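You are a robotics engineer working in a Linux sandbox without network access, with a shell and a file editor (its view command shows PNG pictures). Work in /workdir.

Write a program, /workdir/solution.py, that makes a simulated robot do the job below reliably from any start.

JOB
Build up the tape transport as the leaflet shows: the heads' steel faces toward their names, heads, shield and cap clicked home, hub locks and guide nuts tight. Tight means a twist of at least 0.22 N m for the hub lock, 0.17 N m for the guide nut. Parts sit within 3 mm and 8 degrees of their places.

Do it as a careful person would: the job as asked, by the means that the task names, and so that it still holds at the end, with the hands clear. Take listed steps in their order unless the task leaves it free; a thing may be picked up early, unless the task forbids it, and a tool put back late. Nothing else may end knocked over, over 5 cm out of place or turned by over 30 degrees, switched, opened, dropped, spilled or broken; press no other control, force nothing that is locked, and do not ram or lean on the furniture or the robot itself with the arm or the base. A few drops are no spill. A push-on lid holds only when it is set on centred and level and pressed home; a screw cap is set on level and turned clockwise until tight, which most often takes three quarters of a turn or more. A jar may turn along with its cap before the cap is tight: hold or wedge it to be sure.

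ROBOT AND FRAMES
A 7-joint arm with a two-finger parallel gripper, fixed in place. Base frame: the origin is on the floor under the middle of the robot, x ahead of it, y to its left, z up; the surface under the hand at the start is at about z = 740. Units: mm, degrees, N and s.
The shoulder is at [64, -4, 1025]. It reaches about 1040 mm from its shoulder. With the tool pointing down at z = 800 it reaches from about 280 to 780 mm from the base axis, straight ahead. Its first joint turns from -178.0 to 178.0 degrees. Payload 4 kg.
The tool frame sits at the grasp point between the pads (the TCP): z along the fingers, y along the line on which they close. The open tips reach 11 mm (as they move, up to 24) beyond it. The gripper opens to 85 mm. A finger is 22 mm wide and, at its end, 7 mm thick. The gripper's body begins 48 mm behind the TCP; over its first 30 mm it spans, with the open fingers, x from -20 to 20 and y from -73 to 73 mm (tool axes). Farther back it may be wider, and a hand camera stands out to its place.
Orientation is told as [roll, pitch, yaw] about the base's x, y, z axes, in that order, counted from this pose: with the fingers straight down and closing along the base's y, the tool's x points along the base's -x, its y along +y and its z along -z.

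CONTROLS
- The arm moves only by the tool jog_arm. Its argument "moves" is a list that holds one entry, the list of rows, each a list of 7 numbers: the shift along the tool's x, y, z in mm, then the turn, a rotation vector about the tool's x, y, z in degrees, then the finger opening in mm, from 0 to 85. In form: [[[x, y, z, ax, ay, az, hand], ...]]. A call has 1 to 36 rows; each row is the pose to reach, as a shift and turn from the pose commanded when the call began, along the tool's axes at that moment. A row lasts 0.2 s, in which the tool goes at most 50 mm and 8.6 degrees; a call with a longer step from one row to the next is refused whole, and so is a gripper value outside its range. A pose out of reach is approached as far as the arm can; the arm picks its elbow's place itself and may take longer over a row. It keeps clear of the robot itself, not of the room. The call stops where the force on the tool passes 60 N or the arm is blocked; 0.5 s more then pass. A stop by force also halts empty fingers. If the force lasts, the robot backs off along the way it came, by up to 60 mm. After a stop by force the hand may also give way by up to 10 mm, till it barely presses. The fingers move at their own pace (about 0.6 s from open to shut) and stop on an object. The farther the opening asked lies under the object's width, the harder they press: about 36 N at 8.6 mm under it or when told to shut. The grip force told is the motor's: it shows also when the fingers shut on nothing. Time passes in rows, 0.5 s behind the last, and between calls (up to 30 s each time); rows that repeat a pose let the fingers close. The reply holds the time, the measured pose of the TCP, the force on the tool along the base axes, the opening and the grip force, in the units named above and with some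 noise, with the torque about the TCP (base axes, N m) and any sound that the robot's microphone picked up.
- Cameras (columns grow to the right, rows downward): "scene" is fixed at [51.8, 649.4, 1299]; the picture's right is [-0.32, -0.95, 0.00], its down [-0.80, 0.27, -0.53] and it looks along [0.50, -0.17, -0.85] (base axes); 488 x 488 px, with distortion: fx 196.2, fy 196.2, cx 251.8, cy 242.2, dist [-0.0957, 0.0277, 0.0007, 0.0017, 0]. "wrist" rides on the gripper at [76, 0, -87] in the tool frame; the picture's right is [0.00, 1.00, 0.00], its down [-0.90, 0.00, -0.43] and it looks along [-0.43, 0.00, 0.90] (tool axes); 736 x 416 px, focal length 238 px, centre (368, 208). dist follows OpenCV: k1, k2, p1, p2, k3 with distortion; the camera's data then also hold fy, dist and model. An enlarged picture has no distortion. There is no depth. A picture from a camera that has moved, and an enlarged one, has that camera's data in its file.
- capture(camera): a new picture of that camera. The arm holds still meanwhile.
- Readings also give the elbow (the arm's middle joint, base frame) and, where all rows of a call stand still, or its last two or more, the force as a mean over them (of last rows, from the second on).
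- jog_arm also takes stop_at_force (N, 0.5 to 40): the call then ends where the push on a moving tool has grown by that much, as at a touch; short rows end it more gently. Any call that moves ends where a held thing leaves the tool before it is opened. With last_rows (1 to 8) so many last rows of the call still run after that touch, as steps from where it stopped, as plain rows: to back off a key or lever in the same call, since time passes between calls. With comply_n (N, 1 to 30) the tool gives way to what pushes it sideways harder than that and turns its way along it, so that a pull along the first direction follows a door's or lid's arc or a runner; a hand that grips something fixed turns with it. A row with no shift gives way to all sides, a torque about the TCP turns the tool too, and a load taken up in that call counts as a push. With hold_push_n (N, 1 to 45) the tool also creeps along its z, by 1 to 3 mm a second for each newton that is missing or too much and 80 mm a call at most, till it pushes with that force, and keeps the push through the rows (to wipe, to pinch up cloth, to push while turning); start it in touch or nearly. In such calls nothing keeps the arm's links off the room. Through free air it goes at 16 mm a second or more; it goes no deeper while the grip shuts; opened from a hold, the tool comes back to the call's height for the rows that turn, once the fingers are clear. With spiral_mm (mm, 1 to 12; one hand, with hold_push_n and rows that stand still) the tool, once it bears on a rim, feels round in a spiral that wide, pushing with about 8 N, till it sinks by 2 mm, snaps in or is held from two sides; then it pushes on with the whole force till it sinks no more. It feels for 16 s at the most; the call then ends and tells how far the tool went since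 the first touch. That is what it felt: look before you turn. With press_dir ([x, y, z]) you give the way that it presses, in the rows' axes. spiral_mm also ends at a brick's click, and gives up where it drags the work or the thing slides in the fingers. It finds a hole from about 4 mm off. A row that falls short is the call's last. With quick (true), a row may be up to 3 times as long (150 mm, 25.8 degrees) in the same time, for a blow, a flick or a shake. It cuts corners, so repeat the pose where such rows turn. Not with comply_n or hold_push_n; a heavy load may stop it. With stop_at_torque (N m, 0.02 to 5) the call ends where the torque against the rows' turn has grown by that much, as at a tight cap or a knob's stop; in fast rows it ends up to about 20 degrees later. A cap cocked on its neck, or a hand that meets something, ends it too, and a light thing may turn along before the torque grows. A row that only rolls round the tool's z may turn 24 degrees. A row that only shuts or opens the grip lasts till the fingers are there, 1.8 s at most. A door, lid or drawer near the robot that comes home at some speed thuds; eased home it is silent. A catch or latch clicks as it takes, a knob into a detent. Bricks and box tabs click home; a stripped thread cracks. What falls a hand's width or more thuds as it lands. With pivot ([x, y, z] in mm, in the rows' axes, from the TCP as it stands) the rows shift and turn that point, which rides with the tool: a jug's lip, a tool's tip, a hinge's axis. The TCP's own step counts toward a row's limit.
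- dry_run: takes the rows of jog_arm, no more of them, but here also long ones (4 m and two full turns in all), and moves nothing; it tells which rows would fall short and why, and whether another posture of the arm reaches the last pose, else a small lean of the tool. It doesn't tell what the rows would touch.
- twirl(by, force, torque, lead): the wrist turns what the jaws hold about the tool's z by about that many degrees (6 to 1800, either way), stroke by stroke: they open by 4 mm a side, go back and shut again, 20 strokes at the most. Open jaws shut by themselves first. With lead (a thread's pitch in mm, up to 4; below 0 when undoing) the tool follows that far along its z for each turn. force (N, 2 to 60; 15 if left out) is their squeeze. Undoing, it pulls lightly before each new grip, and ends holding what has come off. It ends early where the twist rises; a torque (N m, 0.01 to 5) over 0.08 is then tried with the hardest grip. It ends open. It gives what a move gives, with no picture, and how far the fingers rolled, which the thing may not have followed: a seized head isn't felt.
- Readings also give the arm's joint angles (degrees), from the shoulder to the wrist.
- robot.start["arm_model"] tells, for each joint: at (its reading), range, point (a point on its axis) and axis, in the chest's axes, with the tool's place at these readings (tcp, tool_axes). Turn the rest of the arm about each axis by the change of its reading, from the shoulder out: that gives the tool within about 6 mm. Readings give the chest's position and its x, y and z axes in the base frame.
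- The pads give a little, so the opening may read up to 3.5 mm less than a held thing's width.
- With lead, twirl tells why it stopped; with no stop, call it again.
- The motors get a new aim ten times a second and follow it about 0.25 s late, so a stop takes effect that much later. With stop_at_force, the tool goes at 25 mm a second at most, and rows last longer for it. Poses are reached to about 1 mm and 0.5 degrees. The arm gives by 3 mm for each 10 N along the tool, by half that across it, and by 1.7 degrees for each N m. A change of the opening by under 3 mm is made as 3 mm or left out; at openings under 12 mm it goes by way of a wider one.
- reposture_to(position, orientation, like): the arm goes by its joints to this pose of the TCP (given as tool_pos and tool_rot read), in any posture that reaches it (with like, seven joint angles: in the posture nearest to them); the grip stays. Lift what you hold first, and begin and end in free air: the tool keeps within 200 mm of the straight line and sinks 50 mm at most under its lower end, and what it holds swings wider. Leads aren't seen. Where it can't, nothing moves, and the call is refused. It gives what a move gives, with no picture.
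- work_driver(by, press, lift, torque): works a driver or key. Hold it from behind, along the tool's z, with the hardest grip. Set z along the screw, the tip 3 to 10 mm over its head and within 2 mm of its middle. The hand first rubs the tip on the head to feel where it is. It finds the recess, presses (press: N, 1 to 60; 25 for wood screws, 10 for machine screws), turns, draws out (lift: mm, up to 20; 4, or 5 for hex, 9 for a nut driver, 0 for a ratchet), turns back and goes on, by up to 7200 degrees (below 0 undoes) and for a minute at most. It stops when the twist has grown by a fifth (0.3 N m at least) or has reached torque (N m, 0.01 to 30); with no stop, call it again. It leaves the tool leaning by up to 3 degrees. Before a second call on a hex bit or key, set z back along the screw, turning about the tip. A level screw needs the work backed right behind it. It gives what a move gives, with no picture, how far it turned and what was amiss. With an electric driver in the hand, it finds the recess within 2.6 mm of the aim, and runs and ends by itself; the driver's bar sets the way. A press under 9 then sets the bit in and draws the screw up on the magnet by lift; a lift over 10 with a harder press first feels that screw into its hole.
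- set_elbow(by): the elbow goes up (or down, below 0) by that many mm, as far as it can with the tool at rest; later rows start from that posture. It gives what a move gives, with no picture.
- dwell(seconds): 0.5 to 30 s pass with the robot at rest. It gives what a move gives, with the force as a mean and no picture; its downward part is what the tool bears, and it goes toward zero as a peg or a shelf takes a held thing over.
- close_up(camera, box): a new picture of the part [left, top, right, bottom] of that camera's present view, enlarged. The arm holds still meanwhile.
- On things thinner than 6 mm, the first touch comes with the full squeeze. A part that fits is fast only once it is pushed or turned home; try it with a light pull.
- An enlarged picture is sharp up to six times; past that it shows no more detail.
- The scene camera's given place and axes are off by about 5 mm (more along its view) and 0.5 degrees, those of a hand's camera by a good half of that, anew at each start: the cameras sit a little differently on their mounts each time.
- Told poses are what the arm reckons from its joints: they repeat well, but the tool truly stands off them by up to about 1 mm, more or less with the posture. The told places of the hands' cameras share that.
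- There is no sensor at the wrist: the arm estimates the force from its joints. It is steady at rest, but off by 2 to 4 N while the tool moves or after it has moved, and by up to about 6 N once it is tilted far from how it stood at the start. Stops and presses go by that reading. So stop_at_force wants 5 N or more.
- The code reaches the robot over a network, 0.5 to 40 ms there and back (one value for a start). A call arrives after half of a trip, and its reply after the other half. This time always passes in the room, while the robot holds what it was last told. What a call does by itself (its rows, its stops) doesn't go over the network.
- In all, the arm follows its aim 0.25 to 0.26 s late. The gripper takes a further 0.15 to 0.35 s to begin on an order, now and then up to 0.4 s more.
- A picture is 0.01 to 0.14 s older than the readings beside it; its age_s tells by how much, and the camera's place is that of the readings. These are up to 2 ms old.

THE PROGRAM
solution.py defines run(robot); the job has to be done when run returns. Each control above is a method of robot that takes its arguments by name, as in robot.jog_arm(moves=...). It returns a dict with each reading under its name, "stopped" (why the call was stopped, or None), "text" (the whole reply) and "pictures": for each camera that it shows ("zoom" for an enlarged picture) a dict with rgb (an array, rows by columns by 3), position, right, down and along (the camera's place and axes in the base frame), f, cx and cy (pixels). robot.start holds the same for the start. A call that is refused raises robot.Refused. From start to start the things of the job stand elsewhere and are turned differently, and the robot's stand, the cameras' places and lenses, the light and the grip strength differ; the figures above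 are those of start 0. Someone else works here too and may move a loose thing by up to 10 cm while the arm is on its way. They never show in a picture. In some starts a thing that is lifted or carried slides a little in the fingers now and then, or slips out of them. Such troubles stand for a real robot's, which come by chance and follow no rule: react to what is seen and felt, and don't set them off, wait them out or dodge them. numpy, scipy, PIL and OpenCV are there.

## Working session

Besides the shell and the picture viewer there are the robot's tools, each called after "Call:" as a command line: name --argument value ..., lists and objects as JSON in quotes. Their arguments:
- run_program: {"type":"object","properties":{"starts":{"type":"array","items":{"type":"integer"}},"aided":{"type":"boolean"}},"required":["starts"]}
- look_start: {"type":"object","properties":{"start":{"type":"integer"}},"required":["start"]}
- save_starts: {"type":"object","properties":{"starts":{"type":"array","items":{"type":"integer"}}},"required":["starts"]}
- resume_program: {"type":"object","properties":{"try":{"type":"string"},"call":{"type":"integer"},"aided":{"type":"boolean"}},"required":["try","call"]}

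Start 0 reads:
time: 0.0
tool_pos: [419.3, 317.6, 1024.2]
tool_rot: [0.1, 0.0, -0.2]
force: [0.0, 0.0, 0.0]
torque: [0.0, 0.0, 0.0]
grip_width: 85.2
gripper_force: 0.1
joint angles: [41.9, 24.3, 1.0, 79.3, -0.5, 76.3, 138.9]
elbow: [193.1, 112.0, 1408.0]
chest position: [-0.1, 0.0, 1025.0]
chest axes: [[1.0, 0.0002, 0.0], [-0.0002, 1.0, 0.0], [0.0, 0.0, 1.0]]
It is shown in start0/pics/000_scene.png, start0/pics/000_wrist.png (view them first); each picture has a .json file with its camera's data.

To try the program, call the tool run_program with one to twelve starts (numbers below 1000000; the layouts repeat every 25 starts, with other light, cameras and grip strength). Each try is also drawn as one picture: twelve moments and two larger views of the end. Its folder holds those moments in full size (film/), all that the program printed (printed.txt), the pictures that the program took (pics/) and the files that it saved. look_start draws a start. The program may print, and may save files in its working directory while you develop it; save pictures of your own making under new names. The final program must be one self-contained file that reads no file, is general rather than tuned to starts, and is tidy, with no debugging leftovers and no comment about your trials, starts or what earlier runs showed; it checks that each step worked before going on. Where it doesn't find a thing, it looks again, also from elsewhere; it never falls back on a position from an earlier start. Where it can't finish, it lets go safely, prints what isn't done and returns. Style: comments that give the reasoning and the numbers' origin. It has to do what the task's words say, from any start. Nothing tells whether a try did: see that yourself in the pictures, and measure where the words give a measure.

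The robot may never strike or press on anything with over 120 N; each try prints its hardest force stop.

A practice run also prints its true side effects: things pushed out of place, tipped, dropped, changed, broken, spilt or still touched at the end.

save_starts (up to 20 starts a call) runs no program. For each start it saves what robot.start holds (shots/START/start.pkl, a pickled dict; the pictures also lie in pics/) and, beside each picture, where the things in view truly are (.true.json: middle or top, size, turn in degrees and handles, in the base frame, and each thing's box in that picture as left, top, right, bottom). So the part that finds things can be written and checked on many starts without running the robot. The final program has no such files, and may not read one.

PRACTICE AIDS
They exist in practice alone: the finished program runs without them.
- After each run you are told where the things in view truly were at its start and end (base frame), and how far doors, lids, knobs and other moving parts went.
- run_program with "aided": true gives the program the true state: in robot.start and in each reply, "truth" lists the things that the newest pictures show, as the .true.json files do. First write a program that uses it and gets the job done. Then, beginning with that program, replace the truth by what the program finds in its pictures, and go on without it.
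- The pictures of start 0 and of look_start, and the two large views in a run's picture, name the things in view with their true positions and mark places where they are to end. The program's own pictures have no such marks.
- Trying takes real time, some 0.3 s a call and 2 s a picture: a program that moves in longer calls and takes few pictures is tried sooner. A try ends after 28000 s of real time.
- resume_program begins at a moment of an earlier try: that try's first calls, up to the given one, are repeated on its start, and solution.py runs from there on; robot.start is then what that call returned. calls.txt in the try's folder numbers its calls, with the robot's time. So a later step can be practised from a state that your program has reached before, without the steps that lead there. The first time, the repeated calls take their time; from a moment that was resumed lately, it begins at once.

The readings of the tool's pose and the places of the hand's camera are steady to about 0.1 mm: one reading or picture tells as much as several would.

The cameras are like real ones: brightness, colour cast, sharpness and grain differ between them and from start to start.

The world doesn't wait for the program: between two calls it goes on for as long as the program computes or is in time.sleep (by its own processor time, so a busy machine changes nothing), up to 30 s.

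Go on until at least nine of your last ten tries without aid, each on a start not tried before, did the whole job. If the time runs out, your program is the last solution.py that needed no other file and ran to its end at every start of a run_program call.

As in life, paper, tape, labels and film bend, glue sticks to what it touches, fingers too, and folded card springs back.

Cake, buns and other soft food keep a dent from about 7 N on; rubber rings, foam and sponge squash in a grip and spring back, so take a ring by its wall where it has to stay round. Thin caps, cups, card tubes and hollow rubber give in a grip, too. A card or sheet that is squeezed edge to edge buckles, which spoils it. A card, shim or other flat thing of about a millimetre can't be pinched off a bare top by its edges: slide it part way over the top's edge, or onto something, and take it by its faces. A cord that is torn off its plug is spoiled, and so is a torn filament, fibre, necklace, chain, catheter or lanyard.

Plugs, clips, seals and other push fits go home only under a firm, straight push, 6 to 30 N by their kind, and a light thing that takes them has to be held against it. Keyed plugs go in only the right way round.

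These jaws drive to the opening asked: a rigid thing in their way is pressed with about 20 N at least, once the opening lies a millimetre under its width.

```bash
cd /workdir; ls -laR . | head -50; cat start0/pics/*.json
```

```text
.:
total 16
drwxr-xr-x  4 agent agent 4096 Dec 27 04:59 .
drwxr-xr-x 22 root  root  4096 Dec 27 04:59 ..
drwxr-xr-x  2 agent agent 4096 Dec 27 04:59 pics
drwxr-xr-x  3 agent agent 4096 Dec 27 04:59 start0

./pics:
total 8
drwxr-xr-x 2 agent agent 4096 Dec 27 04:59 .
drwxr-xr-x 4 agent agent 4096 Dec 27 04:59 ..

./start0:
total 12
drwxr-xr-x 3 agent agent 4096 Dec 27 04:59 .
drwxr-xr-x 4 agent agent 4096 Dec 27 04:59 ..
drwxr-xr-x 2 agent agent 4096 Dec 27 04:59 pics

./start0/pics:
total 784
drwxr-xr-x 2 agent agent   4096 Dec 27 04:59 .
drwxr-xr-x 3 agent agent   4096 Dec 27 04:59 ..
-rw-r--r-- 1 agent agent    274 Jan  1  1970 000_scene.json
-rw-r--r-- 1 agent agent 359625 Jan  1  1970 000_scene.png
-rw-r--r-- 1 agent agent    189 Jan  1  1970 000_wrist.json
-rw-r--r-- 1 agent agent 422299 Jan  1  1970 000_wrist.png
{"position": [51.8, 649.4, 1299.0], "right": [-0.3204, -0.9473, 0.0], "down": [-0.8023, 0.2714, -0.5317], "along": [0.5037, -0.1703, -0.8469], "f": 196.2, "cx": 251.8, "cy": 242.2, "fy": 196.2, "dist": [-0.0957, 0.0277, 0.0007, 0.0017, 0], "model": "radial", "age_s": 0.079}{"position": [342.8, 317.7, 1111.4], "right": [0.0041, 1.0, 0.002], "down": [0.9027, -0.0046, 0.4301], "along": [0.4301, 0.0, -0.9027], "f": 237.7, "cx": 368.0, "cy": 208.0, "age_s": 0.084}
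```

View /workdir/start0/pics/000_scene.png

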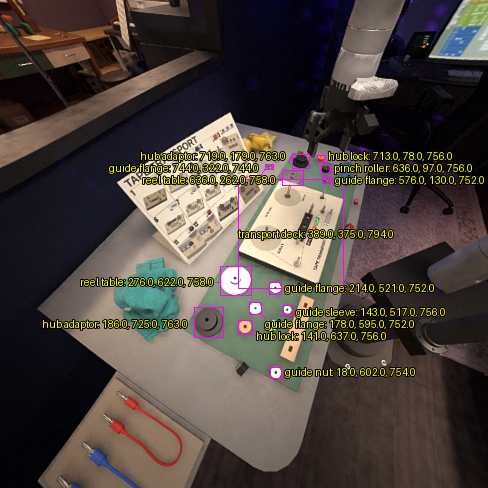

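View /workdir/start0/pics/000_wrist.png

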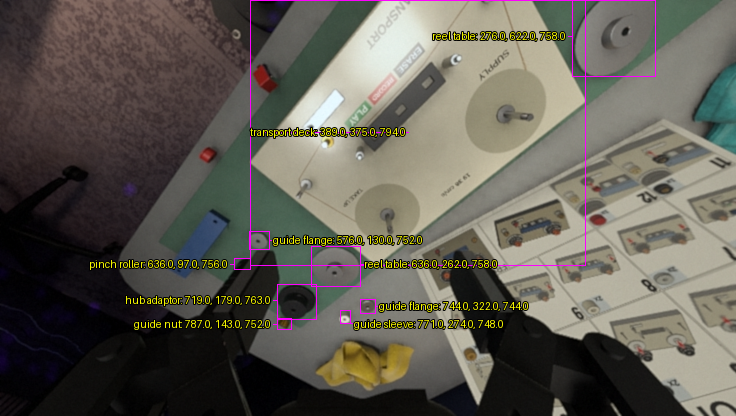

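Call:
save_starts --starts '[0,1,2,3,4,5,6,7,8,9,10,11,12,13,14,15,16,17,18,19]'

```text
shots/0: start.pkl, pics/000_scene.true.json, pics/000_wrist.true.json
shots/1: start.pkl, pics/000_scene.true.json, pics/000_wrist.true.json
shots/2: start.pkl, pics/000_scene.true.json, pics/000_wrist.true.json
shots/3: start.pkl, pics/000_scene.true.json, pics/000_wrist.true.json
shots/4: start.pkl, pics/000_scene.true.json, pics/000_wrist.true.json
shots/5: start.pkl, pics/000_scene.true.json, pics/000_wrist.true.json
shots/6: start.pkl, pics/000_scene.true.json, pics/000_wrist.true.json
shots/7: start.pkl, pics/000_scene.true.json, pics/000_wrist.true.json
shots/8: start.pkl, pics/000_scene.true.json, pics/000_wrist.true.json
shots/9: start.pkl, pics/000_scene.true.json, pics/000_wrist.true.json
shots/10: start.pkl, pics/000_scene.true.json, pics/000_wrist.true.json
shots/11: start.pkl, pics/000_scene.true.json, pics/000_wrist.true.json
shots/12: start.pkl, pics/000_scene.true.json, pics/000_wrist.true.json
shots/13: start.pkl, pics/000_scene.true.json, pics/000_wrist.true.json
shots/14: start.pkl, pics/000_scene.true.json, pics/000_wrist.true.json
shots/15: start.pkl, pics/000_scene.true.json, pics/000_wrist.true.json
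shots/16: start.pkl, pics/000_scene.true.json, pics/000_wrist.true.json
shots/17: start.pkl, pics/000_scene.true.json, pics/000_wrist.true.json
shots/18: start.pkl, pics/000_scene.true.json, pics/000_wrist.true.json
shots/19: start.pkl, pics/000_scene.true.json, pics/000_wrist.true.json
```

Call:
look_start --start 1

```text
time: 0.0
tool_pos: [490.1, -116.4, 1040.8]
tool_rot: [-0.1, 0.2, 0.2]
force: [0.0, 0.0, 0.0]
torque: [0.0, 0.0, 0.0]
grip_width: 85.2
gripper_force: 0.1
joint angles: [17.7, 23.7, 49.5, 84.9, -17.8, 79.8, -147.3]
elbow: [227.0, 44.9, 1407.9]
chest position: [-0.0, -0.0, 1024.9]
chest axes: [[1.0, -0.0004, 0.0], [0.0004, 1.0, 0.0], [0.0, 0.0, 1.0]]
pictures: runs/002_start1/pics/000_scene.png, runs/002_start1/pics/000_wrist.png
```

```bash
cd /workdir; cat shots/0/pics/000_scene.true.json; echo; cat shots/0/pics/000_wrist.true.json; echo; python3 -c "
import pickle
d=pickle.load(open('shots/0/start.pkl','rb'))
for k,v in d.items():
    if k!='pictures': print(k,v)
print({k:{a:(b.shape if hasattr(b,'shape') else b) for a,b in v.items()} for k,v in d['pictures'].items()})
"; nproc; free -g; python3 -V; pip list 2>/dev/null
```

```text
{"time_s": 0.0, "things": [{"name": "transport deck", "centre": [389.0, 375.0, 794.0], "size": [360.0, 250.0, 92.0], "yaw": -45.0, "tilt": 0, "foot_top_z": [748.0, 840.0], "box": [238, 179, 343, 288]}, {"name": "reel table", "centre": [276.0, 622.0, 758.0], "size": [90.0, 90.0, 20.0], "yaw": -45.0, "tilt": 0, "foot_top_z": [748.0, 768.0], "box": [220, 266, 251, 295]}, {"name": "hub adaptor", "centre": [186.0, 725.0, 763.0], "size": [76.0, 76.0, 30.0], "yaw": 64.0, "tilt": 0, "foot_top_z": [748.0, 778.0], "box": [194, 307, 223, 337]}, {"name": "guide flange", "centre": [214.0, 521.0, 752.0], "size": [32.0, 32.0, 8.0],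 "yaw": -33.0, "tilt": 0, "foot_top_z": [748.0, 756.0], "box": [269, 282, 281, 294]}, {"name": "guide flange", "centre": [178.0, 595.0, 752.0], "size": [32.0, 32.0, 8.0], "yaw": -45.0, "tilt": 0, "foot_top_z": [748.0, 756.0], "box": [249, 302, 261, 314]}, {"name": "guide sleeve", "centre": [143.0, 517.0, 756.0], "size": [21.0, 20.0, 16.0], "yaw": 53.0, "tilt": 0, "foot_top_z": [748.0, 764.0], "box": [283, 305, 292, 315]}, {"name": "reel table", "centre": [636.0, 262.0, 758.0], "size": [90.0, 90.0, 20.0], "yaw": -45.0, "tilt": 0, "foot_top_z": [748.0, 768.0], "box": [282, 170, 303, 185]}, {"name": "hub adaptor", "centre": [719.0, 179.0, 763.0], "size": [76.0, 76.0, 30.0], "yaw": -45.0, "tilt": 0, "foot_top_z": [748.0, 778.0], "box": [292, 154, 309, 168]}, {"name": "guide flange", "centre": [744.0, 322.0, 744.0], "size": [32.0, 32.0, 8.0], "yaw": 88.0, "tilt": 0, "foot_top_z": [740.0, 748.0], "box": [265, 164, 273, 169]}, {"name": "guide flange", "centre": [576.0, 130.0, 752.0], "size": [32.0, 32.0, 8.0], "yaw": 172.0, "tilt": 0, "foot_top_z": [748.0, 756.0], "box": [322, 177, 331, 183]}, {"name": "guide sleeve", "centre": [771.0, 274.0, 748.0], "size": [21.0, 20.0, 16.0], "yaw": -89.0, "tilt": 0, "foot_top_z": [740.0, 756.0]}, {"name": "pinch roller", "centre": [636.0, 97.0, 756.0], "size": [36.0, 35.0, 16.0], "yaw": -109.0, "tilt": 0, "foot_top_z": [748.0, 764.0], "box": [321, 165, 330, 173]}, {"name": "hub lock", "centre": [141.0, 637.0, 756.0], "size": [32.0, 30.0, 16.0], "yaw": -75.0, "tilt": 0, "foot_top_z": [748.0, 764.0], "box": [238, 320, 252, 334]}, {"name": "guide nut", "centre": [18.0, 602.0, 754.0], "size": [25.0, 24.0, 13.0], "yaw": -110.0, "tilt": 0, "foot_top_z": [748.0, 761.0], "box": [270, 367, 281, 378]}, {"name": "hub lock", "centre": [713.0, 78.0, 756.0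], "size": [32.0, 30.0, 16.0], "yaw": -19.0, "tilt": 0, "foot_top_z": [748.0, 764.0], "box": [317, 155, 324, 162]}, {"name": "guide nut", "centre": [787.0, 143.0, 752.0], "size": [25.0, 24.0, 13.0], "yaw": -101.0, "tilt": 32, "foot_top_z": [737.0, 766.0]}]}
{"time_s": 0.0, "things": [{"name": "transport deck", "centre": [389.0, 375.0, 794.0], "size": [360.0, 250.0, 92.0], "yaw": -45.0, "tilt": 0, "foot_top_z": [748.0, 840.0], "box": [250, 0, 585, 265]}, {"name": "reel table", "centre": [276.0, 622.0, 758.0], "size": [90.0, 90.0, 20.0], "yaw": -45.0, "tilt": 0, "foot_top_z": [748.0, 768.0], "box": [572, 0, 655, 76]}, {"name": "hub adaptor", "centre": [186.0, 725.0, 763.0], "size": [76.0, 76.0, 30.0], "yaw": 64.0, "tilt": 0, "foot_top_z": [748.0, 778.0]}, {"name": "guide flange", "centre": [214.0, 521.0, 752.0], "size": [32.0, 32.0, 8.0], "yaw": -33.0, "tilt": 0, "foot_top_z": [748.0, 756.0]}, {"name": "guide flange", "centre": [178.0, 595.0, 752.0], "size": [32.0, 32.0, 8.0], "yaw": -45.0, "tilt": 0, "foot_top_z": [748.0, 756.0]}, {"name": "guide sleeve", "centre": [143.0, 517.0, 756.0], "size": [21.0, 20.0, 16.0], "yaw": 53.0, "tilt": 0, "foot_top_z": [748.0, 764.0]}, {"name": "reel table", "centre": [636.0, 262.0, 758.0], "size": [90.0, 90.0, 20.0], "yaw": -45.0, "tilt": 0, "foot_top_z": [748.0, 768.0], "box": [311, 246, 360, 286]}, {"name": "hub adaptor", "centre": [719.0, 179.0, 763.0], "size": [76.0, 76.0, 30.0], "yaw": -45.0, "tilt": 0, "foot_top_z": [748.0, 778.0], "box": [277, 284, 316, 319]}, {"name": "guide flange", "centre": [744.0, 322.0, 744.0], "size": [32.0, 32.0, 8.0], "yaw": 88.0, "tilt": 0, "foot_top_z": [740.0, 748.0], "box": [360, 299, 375, 313]}, {"name": "guide flange", "centre": [576.0, 130.0, 752.0], "size": [32.0, 32.0, 8.0], "yaw": 172.0, "tilt":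 0, "foot_top_z": [748.0, 756.0], "box": [249, 231, 269, 249]}, {"name": "guide sleeve", "centre": [771.0, 274.0, 748.0], "size": [21.0, 20.0, 16.0], "yaw": -89.0, "tilt": 0, "foot_top_z": [740.0, 756.0], "box": [340, 310, 350, 323]}, {"name": "pinch roller", "centre": [636.0, 97.0, 756.0], "size": [36.0, 35.0, 16.0], "yaw": -109.0, "tilt": 0, "foot_top_z": [748.0, 764.0], "box": [234, 258, 250, 269]}, {"name": "hub lock", "centre": [141.0, 637.0, 756.0], "size": [32.0, 30.0, 16.0], "yaw": -75.0, "tilt": 0, "foot_top_z": [748.0, 764.0]}, {"name": "guide nut", "centre": [18.0, 602.0, 754.0], "size": [25.0, 24.0, 13.0], "yaw": -110.0, "tilt": 0, "foot_top_z": [748.0, 761.0]}, {"name": "hub lock", "centre": [713.0, 78.0, 756.0], "size": [32.0, 30.0, 16.0], "yaw": -19.0, "tilt": 0, "foot_top_z": [748.0, 764.0]}, {"name": "guide nut", "centre": [787.0, 143.0, 752.0], "size": [25.0, 24.0, 13.0], "yaw": -101.0, "tilt": 32, "foot_top_z": [737.0, 766.0], "box": [277, 318, 291, 329]}]}
stopped None
text time: 0.0
tool_pos: [419.3, 317.6, 1024.2]
tool_rot: [0.1, 0.0, -0.2]
force: [0.0, 0.0, 0.0]
torque: [0.0, 0.0, 0.0]
grip_width: 85.2
gripper_force: 0.1
joint angles: [41.9, 24.3, 1.0, 79.3, -0.5, 76.3, 138.9]
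elbow: [193.1, 112.0, 1408.0]
chest position: [-0.1, 0.0, 1025.0]
chest axes: [[1.0, 0.0002, 0.0], [-0.0002, 1.0, 0.0], [0.0, 0.0, 1.0]]
time 0.0
tool_pos [419.3, 317.6, 1024.2]
tool_rot [0.1, 0.0, -0.2]
force [0.0, 0.0, 0.0]
torque [0.0, 0.0, 0.0]
grip_width 85.2
gripper_force 0.1
joint angles [41.9, 24.3, 1.0, 79.3, -0.5, 76.3, 138.9]
elbow [193.1, 112.0, 1408.0]
chest position [-0.1, 0.0, 1025.0]
chest axes [[1.0, 0.0002, 0.0], [-0.0002, 1.0, 0.0], [0.0, 0.0, 1.0]]
arm_model {'at': [41.9, 24.35, 0.97, 79.3, -0.49, 76.3, 138.91], 'range': [[-175.0, 175.0], [-126.0, 126.0], [-175.0, 175.0], [2.0, 145.0], [-175.0, 175.0], [-117.0, 117.0], [-175.0, 175.0]], 'point': [[60.0, 0.0, -128.4], [63.6, -4.0, 0.0], [132.4, 49.2, 191.7], [192.8, 111.9, 383.3], [341.6, 249.4, 334.1], [419.3, 317.0, 309.1], [419.2, 317.4, 141.7]], 'axis': [[0.0, 0.0, 1.0], [-0.6679, 0.7443, 0.0], [-0.3069, -0.2754, -0.9111], [-0.6564, 0.7544, -0.007], [-0.7342, -0.6366, 0.2358], [-0.6549, 0.7558, 0.0013], [0.0001, -0.0016, 1.0]], 'slides': [False, False, False, False, False, False, False], 'tcp': [419.1, 317.6, -0.4], 'tool_axes': [[-1.0, 0.0031, 0.0001], [0.0031, 1.0, 0.0016], [-0.0001, 0.0016, -1.0]]}
{'scene': {'position': (3,), 'right': (3,), 'down': (3,), 'along': (3,), 'f': 196.2, 'cx': 251.8, 'cy': 242.2, 'fy': 196.2, 'dist': (5,), 'model': 'radial', 'age_s': 0.079, 'rgb': (488, 488, 3)}, 'wrist': {'position': (3,), 'right': (3,), 'down': (3,), 'along': (3,), 'f': 237.7, 'cx': 368.0, 'cy': 208.0, 'age_s': 0.084, 'rgb': (416, 736, 3)}}
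2
               total        used        free      shared  buff/cache   available
Mem:               3           0           3           0           0           3
Swap:              0           0           0
Python 3.13.15
```

View /workdir/runs/002_start1/pics/000_scene.png

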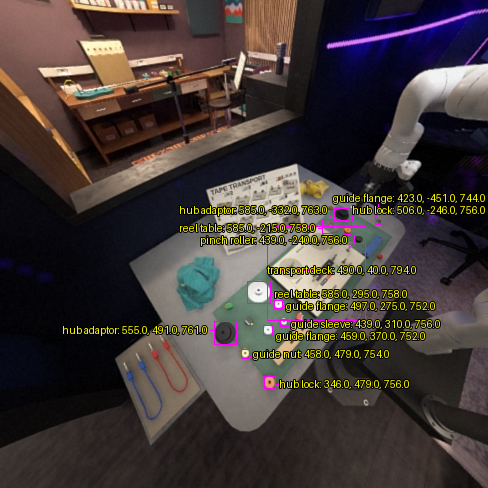

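View /workdir/runs/002_start1/pics/000_wrist.png

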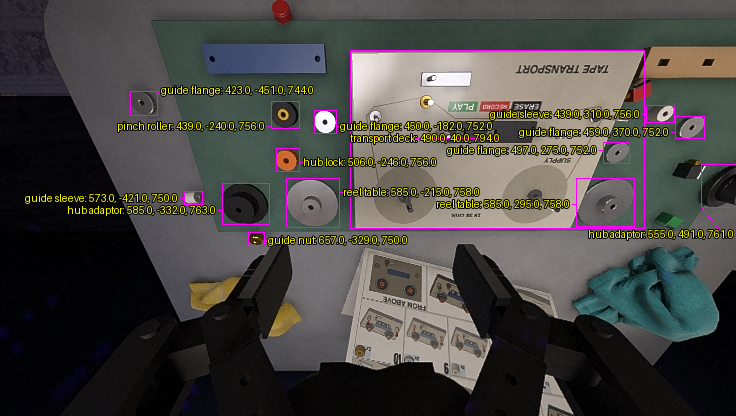

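```bash
cd /workdir; mkdir -p dev view; cat > dev/mont.py <<'E'
import pickle,cv2,numpy as np,json
ims=[]
for s in range(20):
    d=pickle.load(open(f'shots/{s}/start.pkl','rb'))
    t=json.load(open(f'shots/{s}/pics/000_scene.true.json'))
    dk=[x for x in t['things'] if x['name']=='transport deck']
    sc=d['pictures']['scene'];w=d['pictures']['wrist']
    print(s,d['tool_pos'],d['tool_rot'],dk[0]['centre'] if dk else None,dk[0]['yaw'] if dk else None,np.round(sc['position']),sc['f'],w['f'],w['rgb'].shape, sorted(set(x['name'] for x in t['things'])) if s<2 else '')
    ims.append(sc['rgb'])
for k in range(2):
    m=np.vstack([np.hstack(ims[k*10+i*4:k*10+i*4+4]) for i in range(2)])
    cv2.imwrite(f'view/scenes{k}.png',m[:,:,::-1])
E
python3 dev/mont.py; python3 -c "import cv2,scipy,numpy;print(cv2.__version__,scipy.__version__,numpy.__version__)"
```

```text
0 [419.3, 317.6, 1024.2] [0.1, 0.0, -0.2] [389.0, 375.0, 794.0] -45.0 [  52.  649. 1299.] 196.2 237.7 (416, 736, 3) ['guide flange', 'guide nut', 'guide sleeve', 'hub adaptor', 'hub lock', 'pinch roller', 'reel table', 'transport deck']
1 [490.1, -116.4, 1040.8] [-0.1, 0.2, 0.2] [490.0, 40.0, 794.0] -90.0 [ 402.  498. 1461.] 186.8 237.7 (416, 736, 3) ['guide flange', 'guide nut', 'guide sleeve', 'hub adaptor', 'hub lock', 'pinch roller', 'reel table', 'transport deck']
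2 [70.5, 453.9, 1004.1] [-0.1, -0.1, 0.1] [436.0, 342.0, 791.0] 45.0 [ 399.  649. 1461.] 252.0 237.7 (416, 736, 3) 
3 [417.7, 192.7, 1043.8] [0.0, 0.0, 0.0] [424.0, 410.0, 794.0] -45.0 [ 221.  500. 1465.] 229.2 237.7 (416, 736, 3) 
4 [351.8, 295.0, 1011.0] [-0.1, 0.0, 0.0] [495.0, 340.0, 794.0] -45.0 [ 400.  649. 1461.] 278.5 237.7 (416, 736, 3) 
5 [86.1, 366.2, 1102.7] [0.0, 0.0, 0.0] [452.0, 344.0, 791.0] -128.0 [ 399.  499. 1465.] 209.7 237.7 (416, 736, 3) 
6 [448.3, 101.1, 1080.6] [0.0, 0.0, 0.1] [495.0, 269.0, 794.0] -45.0 [ 222.  499. 1459.] 188.0 237.7 (416, 736, 3) 
7 [167.8, 427.8, 1066.9] [0.0, 0.0, 0.0] [424.0, 410.0, 794.0] -45.0 [ 400.  649. 1305.] 184.6 237.7 (416, 736, 3) 
8 [340.9, 308.4, 1042.9] [0.0, 0.0, 0.1] [495.0, 269.0, 794.0] -45.0 [ 222.  649. 1465.] 208.4 237.7 (416, 736, 3) 
9 [262.3, 422.2, 1017.7] [0.1, 0.0, -0.1] [423.0, 417.0, 794.0] 53.0 [ 400.  649. 1305.] 184.6 237.7 (416, 736, 3) 
10 [273.5, 364.1, 1086.6] [0.0, 0.0, 0.0] [389.0, 375.0, 794.0] -45.0 [ 400.  649. 1464.] 252.0 237.7 (416, 736, 3) 
11 [458.6, 291.6, 1034.9] [0.0, 0.0, 0.0] [416.0, 344.0, 794.0] 44.0 [  52.  500. 1298.] 184.6 237.7 (416, 736, 3) 
12 [241.3, 391.4, 1091.0] [0.0, -0.1, -0.1] [528.0, 83.0, 791.0] 178.0 [ 221. -647. 1306.] 265.9 237.7 (416, 736, 3) 
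13 [480.0, 42.3, 1088.5] [0.0, -0.1, 0.0] [520.0, 366.0, 794.0] -42.0 [  51.  648. 1465.] 213.3 237.7 (416, 736, 3) 
14 [466.4, 18.1, 1048.8] [0.0, -0.1, 0.0] [334.0, -349.0, 794.0] -135.0 [ 221. -649. 1460.] 184.6 237.7 (416, 736, 3) 
15 [267.4, 373.7, 1018.8] [0.0, -0.1, 0.0] [424.0, 410.0, 794.0] -45.0 [ 220.  649. 1465.] 213.9 237.7 (416, 736, 3) 
16 [453.8, 169.6, 1031.3] [-0.1, -0.2, 0.4] [424.0, 339.0, 794.0] -45.0 [ 221.  649. 1299.] 184.6 237.7 (416, 736, 3) 
17 [290.7, 362.5, 1108.9] [0.0, 0.0, 0.0] [424.0, 339.0, 794.0] -45.0 [ 220.  649. 1301.] 184.6 237.7 (416, 736, 3) 
18 [336.0, 314.0, 1083.2] [0.0, 0.0, 0.0] [400.0, 354.0, 794.0] 43.0 [ 221.  649. 1464.] 200.0 237.7 (416, 736, 3) 
19 [479.8, 256.1, 1063.1] [0.0, -0.1, 0.0] [460.0, 375.0, 794.0] -45.0 [ 400.  649. 1464.] 243.4 237.7 (416, 736, 3) 
4.12.0 1.16.1 2.3.5
```

View /workdir/view/scenes0.png

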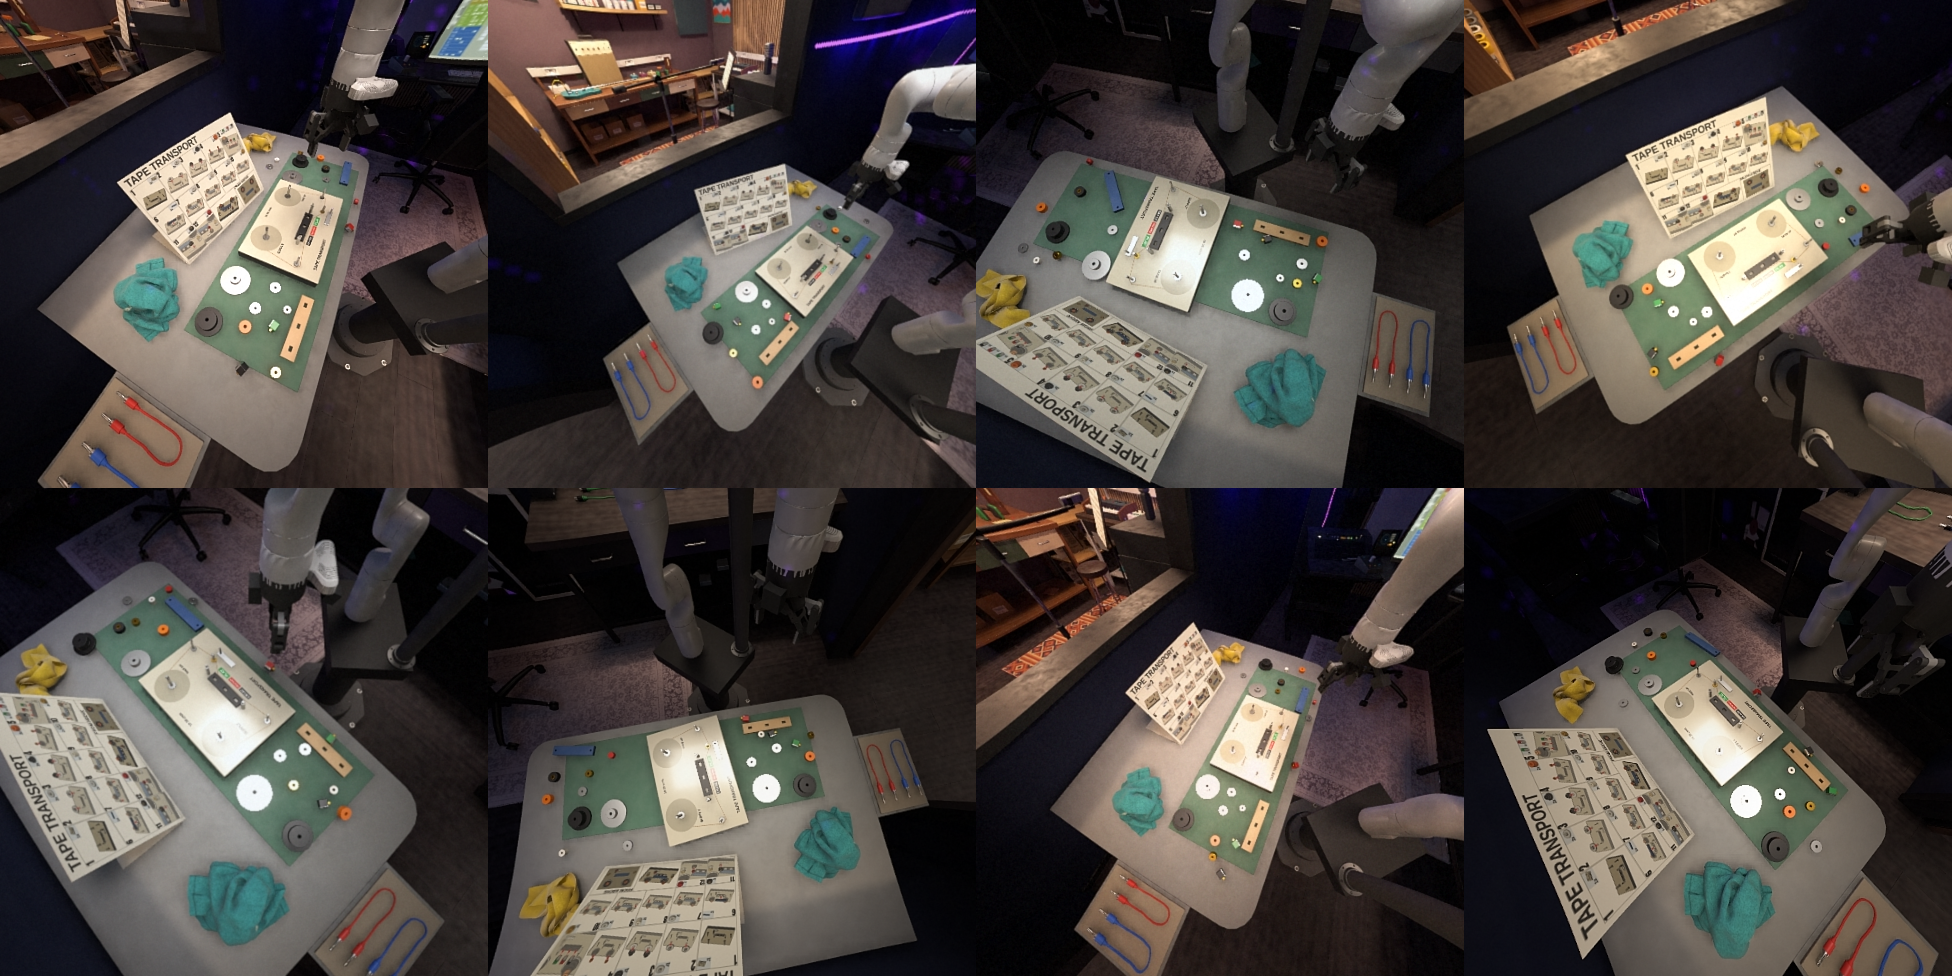

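```bash
cd /workdir; cat > dev/base.py <<'E'
import numpy as np, cv2, pickle, math
from scipy.spatial.transform import Rotation as Rot
R0=np.diag([-1.,1,-1])
def rot_of(rpy): return Rot.from_euler('xyz',rpy,degrees=True).as_matrix()@R0
def down(yaw): return rot_of([0,0,yaw])
class Arm:
    def __init__(s,robot):
        s.r=robot; s.last=robot.start
        s.p=np.array(robot.start['tool_pos'],float); s.R=rot_of(robot.start['tool_rot']); s.g=85.
    def rows(s,p,R,g,step=45,dstep=8,hold=0):
        dp=s.R.T@(np.array(p,float)-s.p); rv=Rot.from_matrix(s.R.T@R).as_rotvec(degrees=True)
        n=max(1,math.ceil(np.linalg.norm(dp)/step),math.ceil(np.linalg.norm(rv)/dstep))
        rows=[[*map(float,dp*i/n),*map(float,rv*i/n),float(g)] for i in range(1,n+1)]
        return rows+[rows[-1]]*hold
    def go(s,p=None,R=None,g=None,step=45,dstep=8,hold=0,**k):
        p=s.p if p is None else np.array(p,float); R=s.R if R is None else R; g=s.g if g is None else g
        rows=s.rows(p,R,g,step,dstep,hold)
        s.last=s.r.jog_arm(moves=[rows],**k)
        s.g=g
        if s.last['stopped']:
            print('STOP',s.last['stopped']); s.p=np.array(s.last['tool_pos'],float); s.R=rot_of(s.last['tool_rot'])
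        else: s.p=p; s.R=R
        return s.last
def save(name,pic): cv2.imwrite(name+'.png',pic['rgb'][:,:,::-1])
E
cat dev/base.py > solution.py; cat >> solution.py <<'E'
def run(robot):
    a=Arm(robot)
    print(robot.start.get('truth'))
    for i,b in enumerate([[155,90,315,250],[160,110,240,190],[230,90,310,170],[175,165,255,245],[240,140,320,220]]):
        r=robot.close_up(camera='scene',box=b); save(f'z{i}',r['pictures']['zoom']); print(r['text'])
    print({k:v for k,v in r['pictures']['zoom'].items() if k!='rgb'})
    r=a.go([430,410,1050],down(45)); print(r['text']); print(r['pictures'].keys())
    r=a.go([500,480,1050],rot_of([0,-35,45])); print(r['text'])
    r=robot.capture(camera='wrist'); save('w0',r['pictures']['wrist']); print(r['text'])
E
```

```text
(no output)
```

Call:
run_program --starts '[3]' --aided true

```text
start 3: the program ran to its end; ended at 5 s after 8 calls; force stops 0; side effects: none; picture: runs/003_start3/film.png
truly, at the start (base frame, mm): transport deck middle [424.0, 410.0, 794.0], turned -45.0 degrees; reel table middle [327.0, 670.0, 758.0], turned 44.0 degrees; hub adaptor middle [220.0, 802.0, 763.0], turned 73.0 degrees; guide flange middle [233.0, 532.0, 752.0], turned -96.0 degrees; guide flange middle [213.0, 631.0, 752.0], turned -45.0 degrees; guide sleeve middle [197.0, 565.0, 756.0], turned -45.0 degrees; reel table middle [672.0, 297.0, 758.0], turned -45.0 degrees; hub adaptor middle [743.0, 190.0, 763.0], turned 62.0 degrees; guide flange middle [593.0, 218.0, 752.0], turned -166.0 degrees; guide flange middle [848.0, 228.0, 748.0], turned 59.0 degrees; guide sleeve middle [617.0, 142.0, 756.0], turned 90.0 degrees; pinch roller middle [665.0, 108.0, 756.0], turned -118.0 degrees; hub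 lock middle [261.0, 726.0, 756.0], turned 34.0 degrees; guide nut middle [41.0, 643.0, 754.0], turned 28.0 degrees; hub lock middle [774.0, 52.0, 748.0], turned 5.0 degrees; guide nut middle [834.0, 149.0, 746.0], turned 105.0 degrees
truly, at the end (base frame, mm): transport deck middle [424.0, 410.0, 794.0], turned -45.0 degrees; reel table middle [327.0, 670.0, 758.0], turned 44.0 degrees; hub adaptor middle [220.0, 802.0, 763.0], turned 73.0 degrees; guide flange middle [233.0, 532.0, 752.0], turned -96.0 degrees; guide flange middle [213.0, 631.0, 752.0], turned -45.0 degrees; guide sleeve middle [197.0, 565.0, 756.0], turned -45.0 degrees; reel table middle [672.0, 297.0, 758.0], turned -45.0 degrees; hub adaptor middle [743.0, 190.0, 763.0], turned 62.0 degrees; guide flange middle [593.0, 218.0, 752.0], turned -166.0 degrees; guide flange middle [848.0, 228.0, 748.0], turned 59.0 degrees; guide sleeve middle [617.0, 142.0, 756.0], turned 90.0 degrees; pinch roller middle [665.0, 108.0, 756.0], turned -118.0 degrees; hub lock middle [261.0, 726.0, 756.0], turned 34.0 degrees; guide nut middle [41.0, 643.0, 754.0], turned 28.0 degrees; black erase head middle [90.0, 658.0, 758.0], turned 30.0 degrees; red record head middle [107.0, 472.0, 752.0], turned 169.0 degrees
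 'size': [76.0, 76.0, 30.0], 'yaw': 62.0, 'tilt': 0, 'foot_top_z': [748.0, 778.0]}, {'name': 'guide flange', 'centre': [593.0, 218.0, 752.0], 'size': [32.0, 32.0, 8.0], 'yaw': -166.0, 'tilt': 0, 'foot_top_z': [748.0, 756.0]}, {'name': 'guide flange', 'centre': [848.0, 228.0, 748.0], 'size': [32.0, 32.0, 8.0], 'yaw': 59.0, 'tilt': 15, 'foot_top_z': [739.0, 757.0]}, {'name': 'guide sleeve', 'centre': [617.0, 142.0, 756.0], 'size': [21.0, 20.0, 16.0], 'yaw': 90.0, 'tilt': 0, 'foot_top_z': [748.0, 764.0]}, {'name': 'pinch roller', 'centre': [665.0, 108.0, 756.0], 'size': [36.0, 35.0, 16.0], 'yaw': -118.0, 'tilt': 0, 'foot_top_z': [748.0, 764.0]}, {'name': 'hub lock', 'centre': [261.0, 726.0, 756.0], 'size': [32.0, 30.0, 16.0], 'yaw': 34.0, 'tilt': 0, 'foot_top_z': [748.0, 764.0]}, {'name': 'guide nut', 'centre': [41.0, 643.0, 754.0], 'size': [25.0, 24.0, 13.0], 'yaw': 28.0, 'tilt': 0, 'foot_top_z': [748.0, 761.0]}, {'name': 'hub lock', 'centre': [774.0, 52.0, 748.0], 'size': [32.0, 30.0, 16.0], 'yaw': 5.0, 'tilt': 0, 'foot_top_z': [740.0, 756.0]}, {'name': 'guide nut', 'centre': [834.0, 149.0, 746.0], 'size': [25.0, 24.0, 13.0], 'yaw': 105.0, 'tilt': 0, 'foot_top_z': [740.0, 753.0]}]
2.88 times; it has an f, cx and cy of its own
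5.66 times; it has an f, cx and cy of its own
5.64 times; it has an f, cx and cy of its own
5.96 times; it has an f, cx and cy of its own
5.89 times; it has an f, cx and cy of its own
{'position': array([ 221.1,  500.3, 1464.6]), 'right': array([ 0.1998, -0.9798,  0.    ]), 'down': array([-0.9291, -0.1894, -0.3177]), 'along': array([ 0.3113,  0.0635, -0.9482]), 'f': 1350.9, 'cx': 73.5, 'cy': 619.0, 'age_s': 0.099}
time: 2.7
tool_pos: [430.1, 408.9, 1051.1]
tool_rot: [0.0, -0.1, 45.1]
force: [0.4, -2.7, -0.9]
torque: [0.37, -0.01, -0.01]
grip_width: 85.2
gripper_force: 0.1
joint angles: [28.8, 40.3, -43.9, 56.7, 26.7, 91.6, 160.9]
elbow: [298.8, 122.9, 1348.9]
joints allow a turn about the tool's z of: [360.0, -20.0]
chest position: [-0.1, -0.0, 1024.8]
chest axes: [[1.0, 0.0, 0.0], [0.0, 1.0, 0.0], [0.0, 0.0, 1.0]]
dict_keys([])
time: 5.0
tool_pos: [499.1, 479.9, 1050.3]
tool_rot: [0.1, -34.9, 44.9]
force: [0.4, -0.2, -0.3]
torque: [0.23, -0.05, 0.07]
grip_width: 85.2
gripper_force: 0.1
joint angles: [22.7, 30.7, -41.8, 83.1, 38.6, 42.4, 148.9]
elbow: [258.1, 75.0, 1388.9]
joints allow a turn about the tool's z of: [360.0, -40.0]
chest position: [-0.1, -0.0, 1024.8]
chest axes: [[1.0, 0.0, 0.0], [0.0, 1.0, 0.0], [0.0, 0.0, 1.0]]
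taken
```

```bash
cd /workdir; ls -R runs/003_start3 | head -60; cat runs/003_start3/calls.txt; python3 -c "
import cv2
for n in ['z0','z1','w0']: print(cv2.imread('runs/003_start3/'+n+'.png').shape)"
```

```text
runs/003_start3:
calls.txt
film
film.png
pics
printed.txt
solution.py
w0.png
z0.png
z1.png
z2.png
z3.png
z4.png

runs/003_start3/film:
00_0s.png
01_0s.png
02_0s.png
03_0s.png
04_0s.png
05_0s.png
06_5s.png
07_5s.png
08_5s.png
09_5s.png
10_5s.png
11_5s.png

runs/003_start3/pics:
000_scene.json
000_scene.png
000_wrist.json
000_wrist.png
001_zoom.json
001_zoom.png
002_zoom.json
002_zoom.png
003_zoom.json
003_zoom.png
004_zoom.json
004_zoom.png
005_zoom.json
005_zoom.png
008_wrist.json
008_wrist.png
1 0.0 s close_up
2 0.1 s close_up
3 0.1 s close_up
4 0.2 s close_up
5 0.2 s close_up
6 2.7 s jog_arm
7 5.0 s jog_arm
8 5.0 s capture
(488, 488, 3)
(488, 488, 3)
(416, 736, 3)
```

View /workdir/runs/003_start3/film.png

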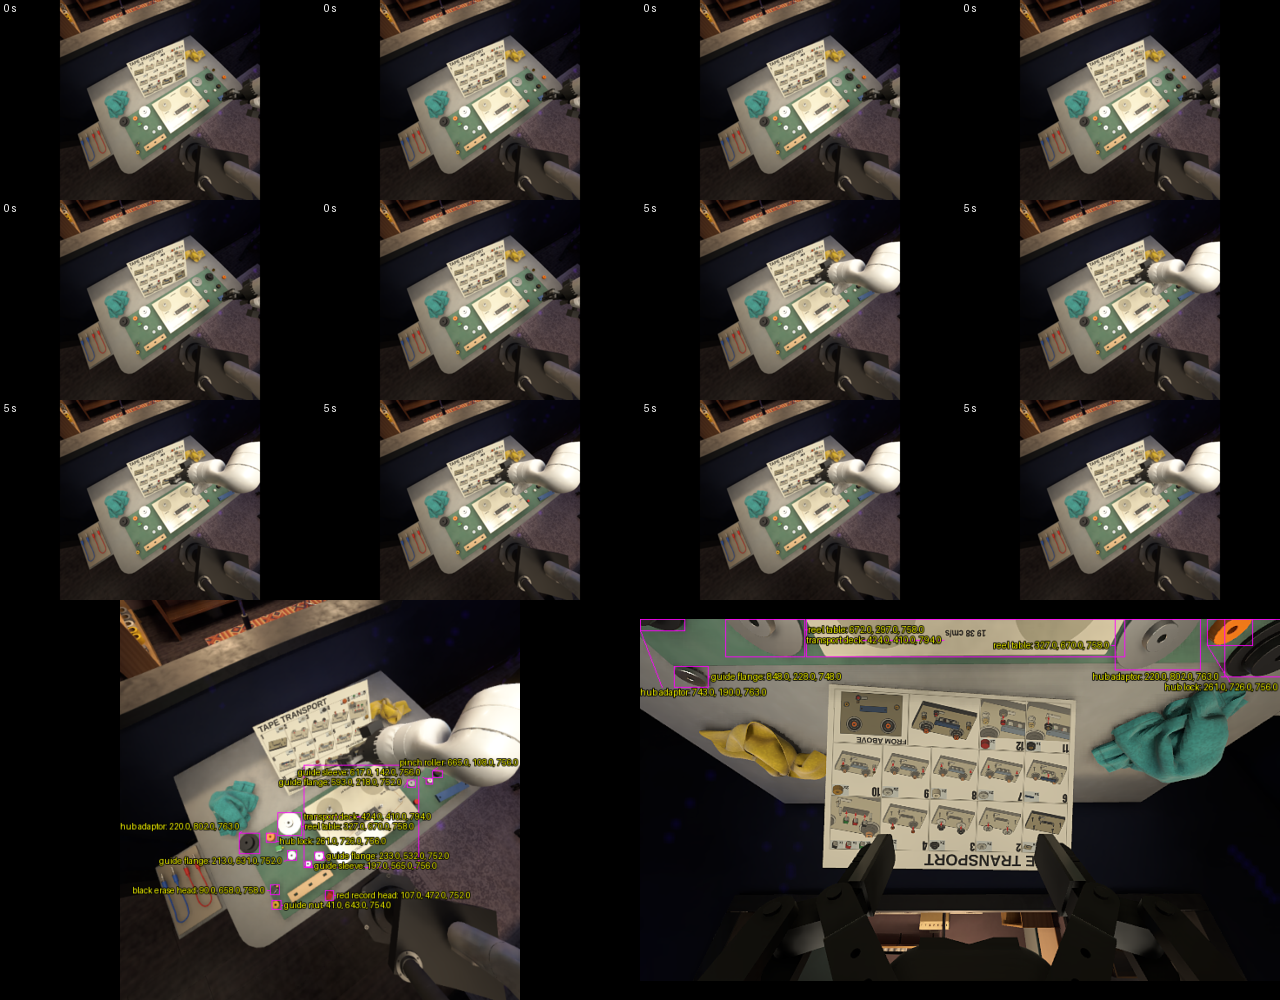

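```bash
cd /workdir; cat dev/base.py > solution.py; cat >> solution.py <<'E'
def run(robot):
    a=Arm(robot)
    r=a.go([430,410,1050],down(45))
    r=a.go([530,510,1010],rot_of([0,-42,45])); print(r['text'])
    r=robot.capture(camera='wrist'); save('w0',r['pictures']['wrist'])
    k=0
    for y in (20,95,170):
        for x in (180,300,420):
            r=robot.close_up(camera='wrist',box=[x,y,x+150,y+85]); save(f'z{k}',r['pictures']['zoom']); k+=1
E
```

```text
(no output)
```

Call:
run_program --starts '[3]'

```text
start 3: the program ran to its end; ended at 4 s after 12 calls; force stops 0; side effects: none; picture: runs/004_start3/film.png
truly, at the start (base frame, mm): transport deck middle [424.0, 410.0, 794.0], turned -45.0 degrees; reel table middle [327.0, 670.0, 758.0], turned 44.0 degrees; hub adaptor middle [220.0, 802.0, 763.0], turned 73.0 degrees; guide flange middle [233.0, 532.0, 752.0], turned -96.0 degrees; guide flange middle [213.0, 631.0, 752.0], turned -45.0 degrees; guide sleeve middle [197.0, 565.0, 756.0], turned -45.0 degrees; reel table middle [672.0, 297.0, 758.0], turned -45.0 degrees; hub adaptor middle [743.0, 190.0, 763.0], turned 62.0 degrees; guide flange middle [593.0, 218.0, 752.0], turned -166.0 degrees; guide flange middle [848.0, 228.0, 748.0], turned 59.0 degrees; guide sleeve middle [617.0, 142.0, 756.0], turned 90.0 degrees; pinch roller middle [665.0, 108.0, 756.0], turned -118.0 degrees; hub lock middle [261.0, 726.0, 756.0], turned 34.0 degrees; guide nut middle [41.0, 643.0, 754.0], turned 28.0 degrees; hub lock middle [774.0, 52.0, 748.0], turned 5.0 degrees; guide nut middle [834.0, 149.0, 746.0], turned 105.0 degrees
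truly, at the end (base frame, mm): transport deck middle [424.0, 410.0, 794.0], turned -45.0 degrees; reel table middle [327.0, 670.0, 758.0], turned 44.0 degrees; hub adaptor middle [220.0, 802.0, 763.0], turned 73.0 degrees; guide flange middle [233.0, 532.0, 752.0], turned -96.0 degrees; guide flange middle [213.0, 631.0, 752.0], turned -45.0 degrees; guide sleeve middle [197.0, 565.0, 756.0], turned -45.0 degrees; guide flange middle [593.0, 218.0, 752.0], turned -166.0 degrees; guide flange middle [848.0, 228.0, 748.0], turned 59.0 degrees; hub lock middle [261.0, 726.0, 756.0], turned 34.0 degrees; guide nut middle [41.0, 643.0, 754.0], turned 28.0 degrees; black erase head middle [90.0, 658.0, 758.0], turned 30.0 degrees; red record head middle [107.0, 472.0, 752.0], turned 169.0 degrees; green play head middle [227.0, 677.0, 758.0], turned -2.0 degrees; head shield middle [593.0, 40.0, 754.0], turned -53.0 degrees; roller cap middle [513.0, 193.0, 754.0], turned 143.0 degrees; transport leaflet middle [647.0, 607.0, 873.0], turned -49.0 degrees
time: 3.6
tool_pos: [529.5, 510.2, 1010.1]
tool_rot: [-0.1, -42.0, 45.0]
force: [-0.8, -0.1, -1.8]
torque: [0.19, -0.4, -0.1]
grip_width: 85.2
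gripper_force: 0.1
joint angles: [26.6, 34.8, -35.6, 87.4, 53.0, 28.6, 135.4]
elbow: [275.1, 100.0, 1371.9]
joints allow a turn about the tool's z of: [360.0, -50.0]
chest position: [-0.1, -0.0, 1024.8]
chest axes: [[1.0, 0.0, 0.0], [0.0, 1.0, 0.0], [0.0, 0.0, 1.0]]
```

```bash
cd /workdir; python3 -c "
import cv2,numpy as np
d='runs/004_start3/'
z=[cv2.imread(d+f'z{k}.png') for k in range(9)]
print(z[0].shape)
m=np.vstack([np.hstack(z[i*3:i*3+3]) for i in range(3)])[::-1,::-1]
cv2.imwrite('view/leaf.png',m)
cv2.imwrite('view/leafw.png',cv2.imread(d+'w0.png')[::-1,::-1])
"
```

```text
(416, 736, 3)
```

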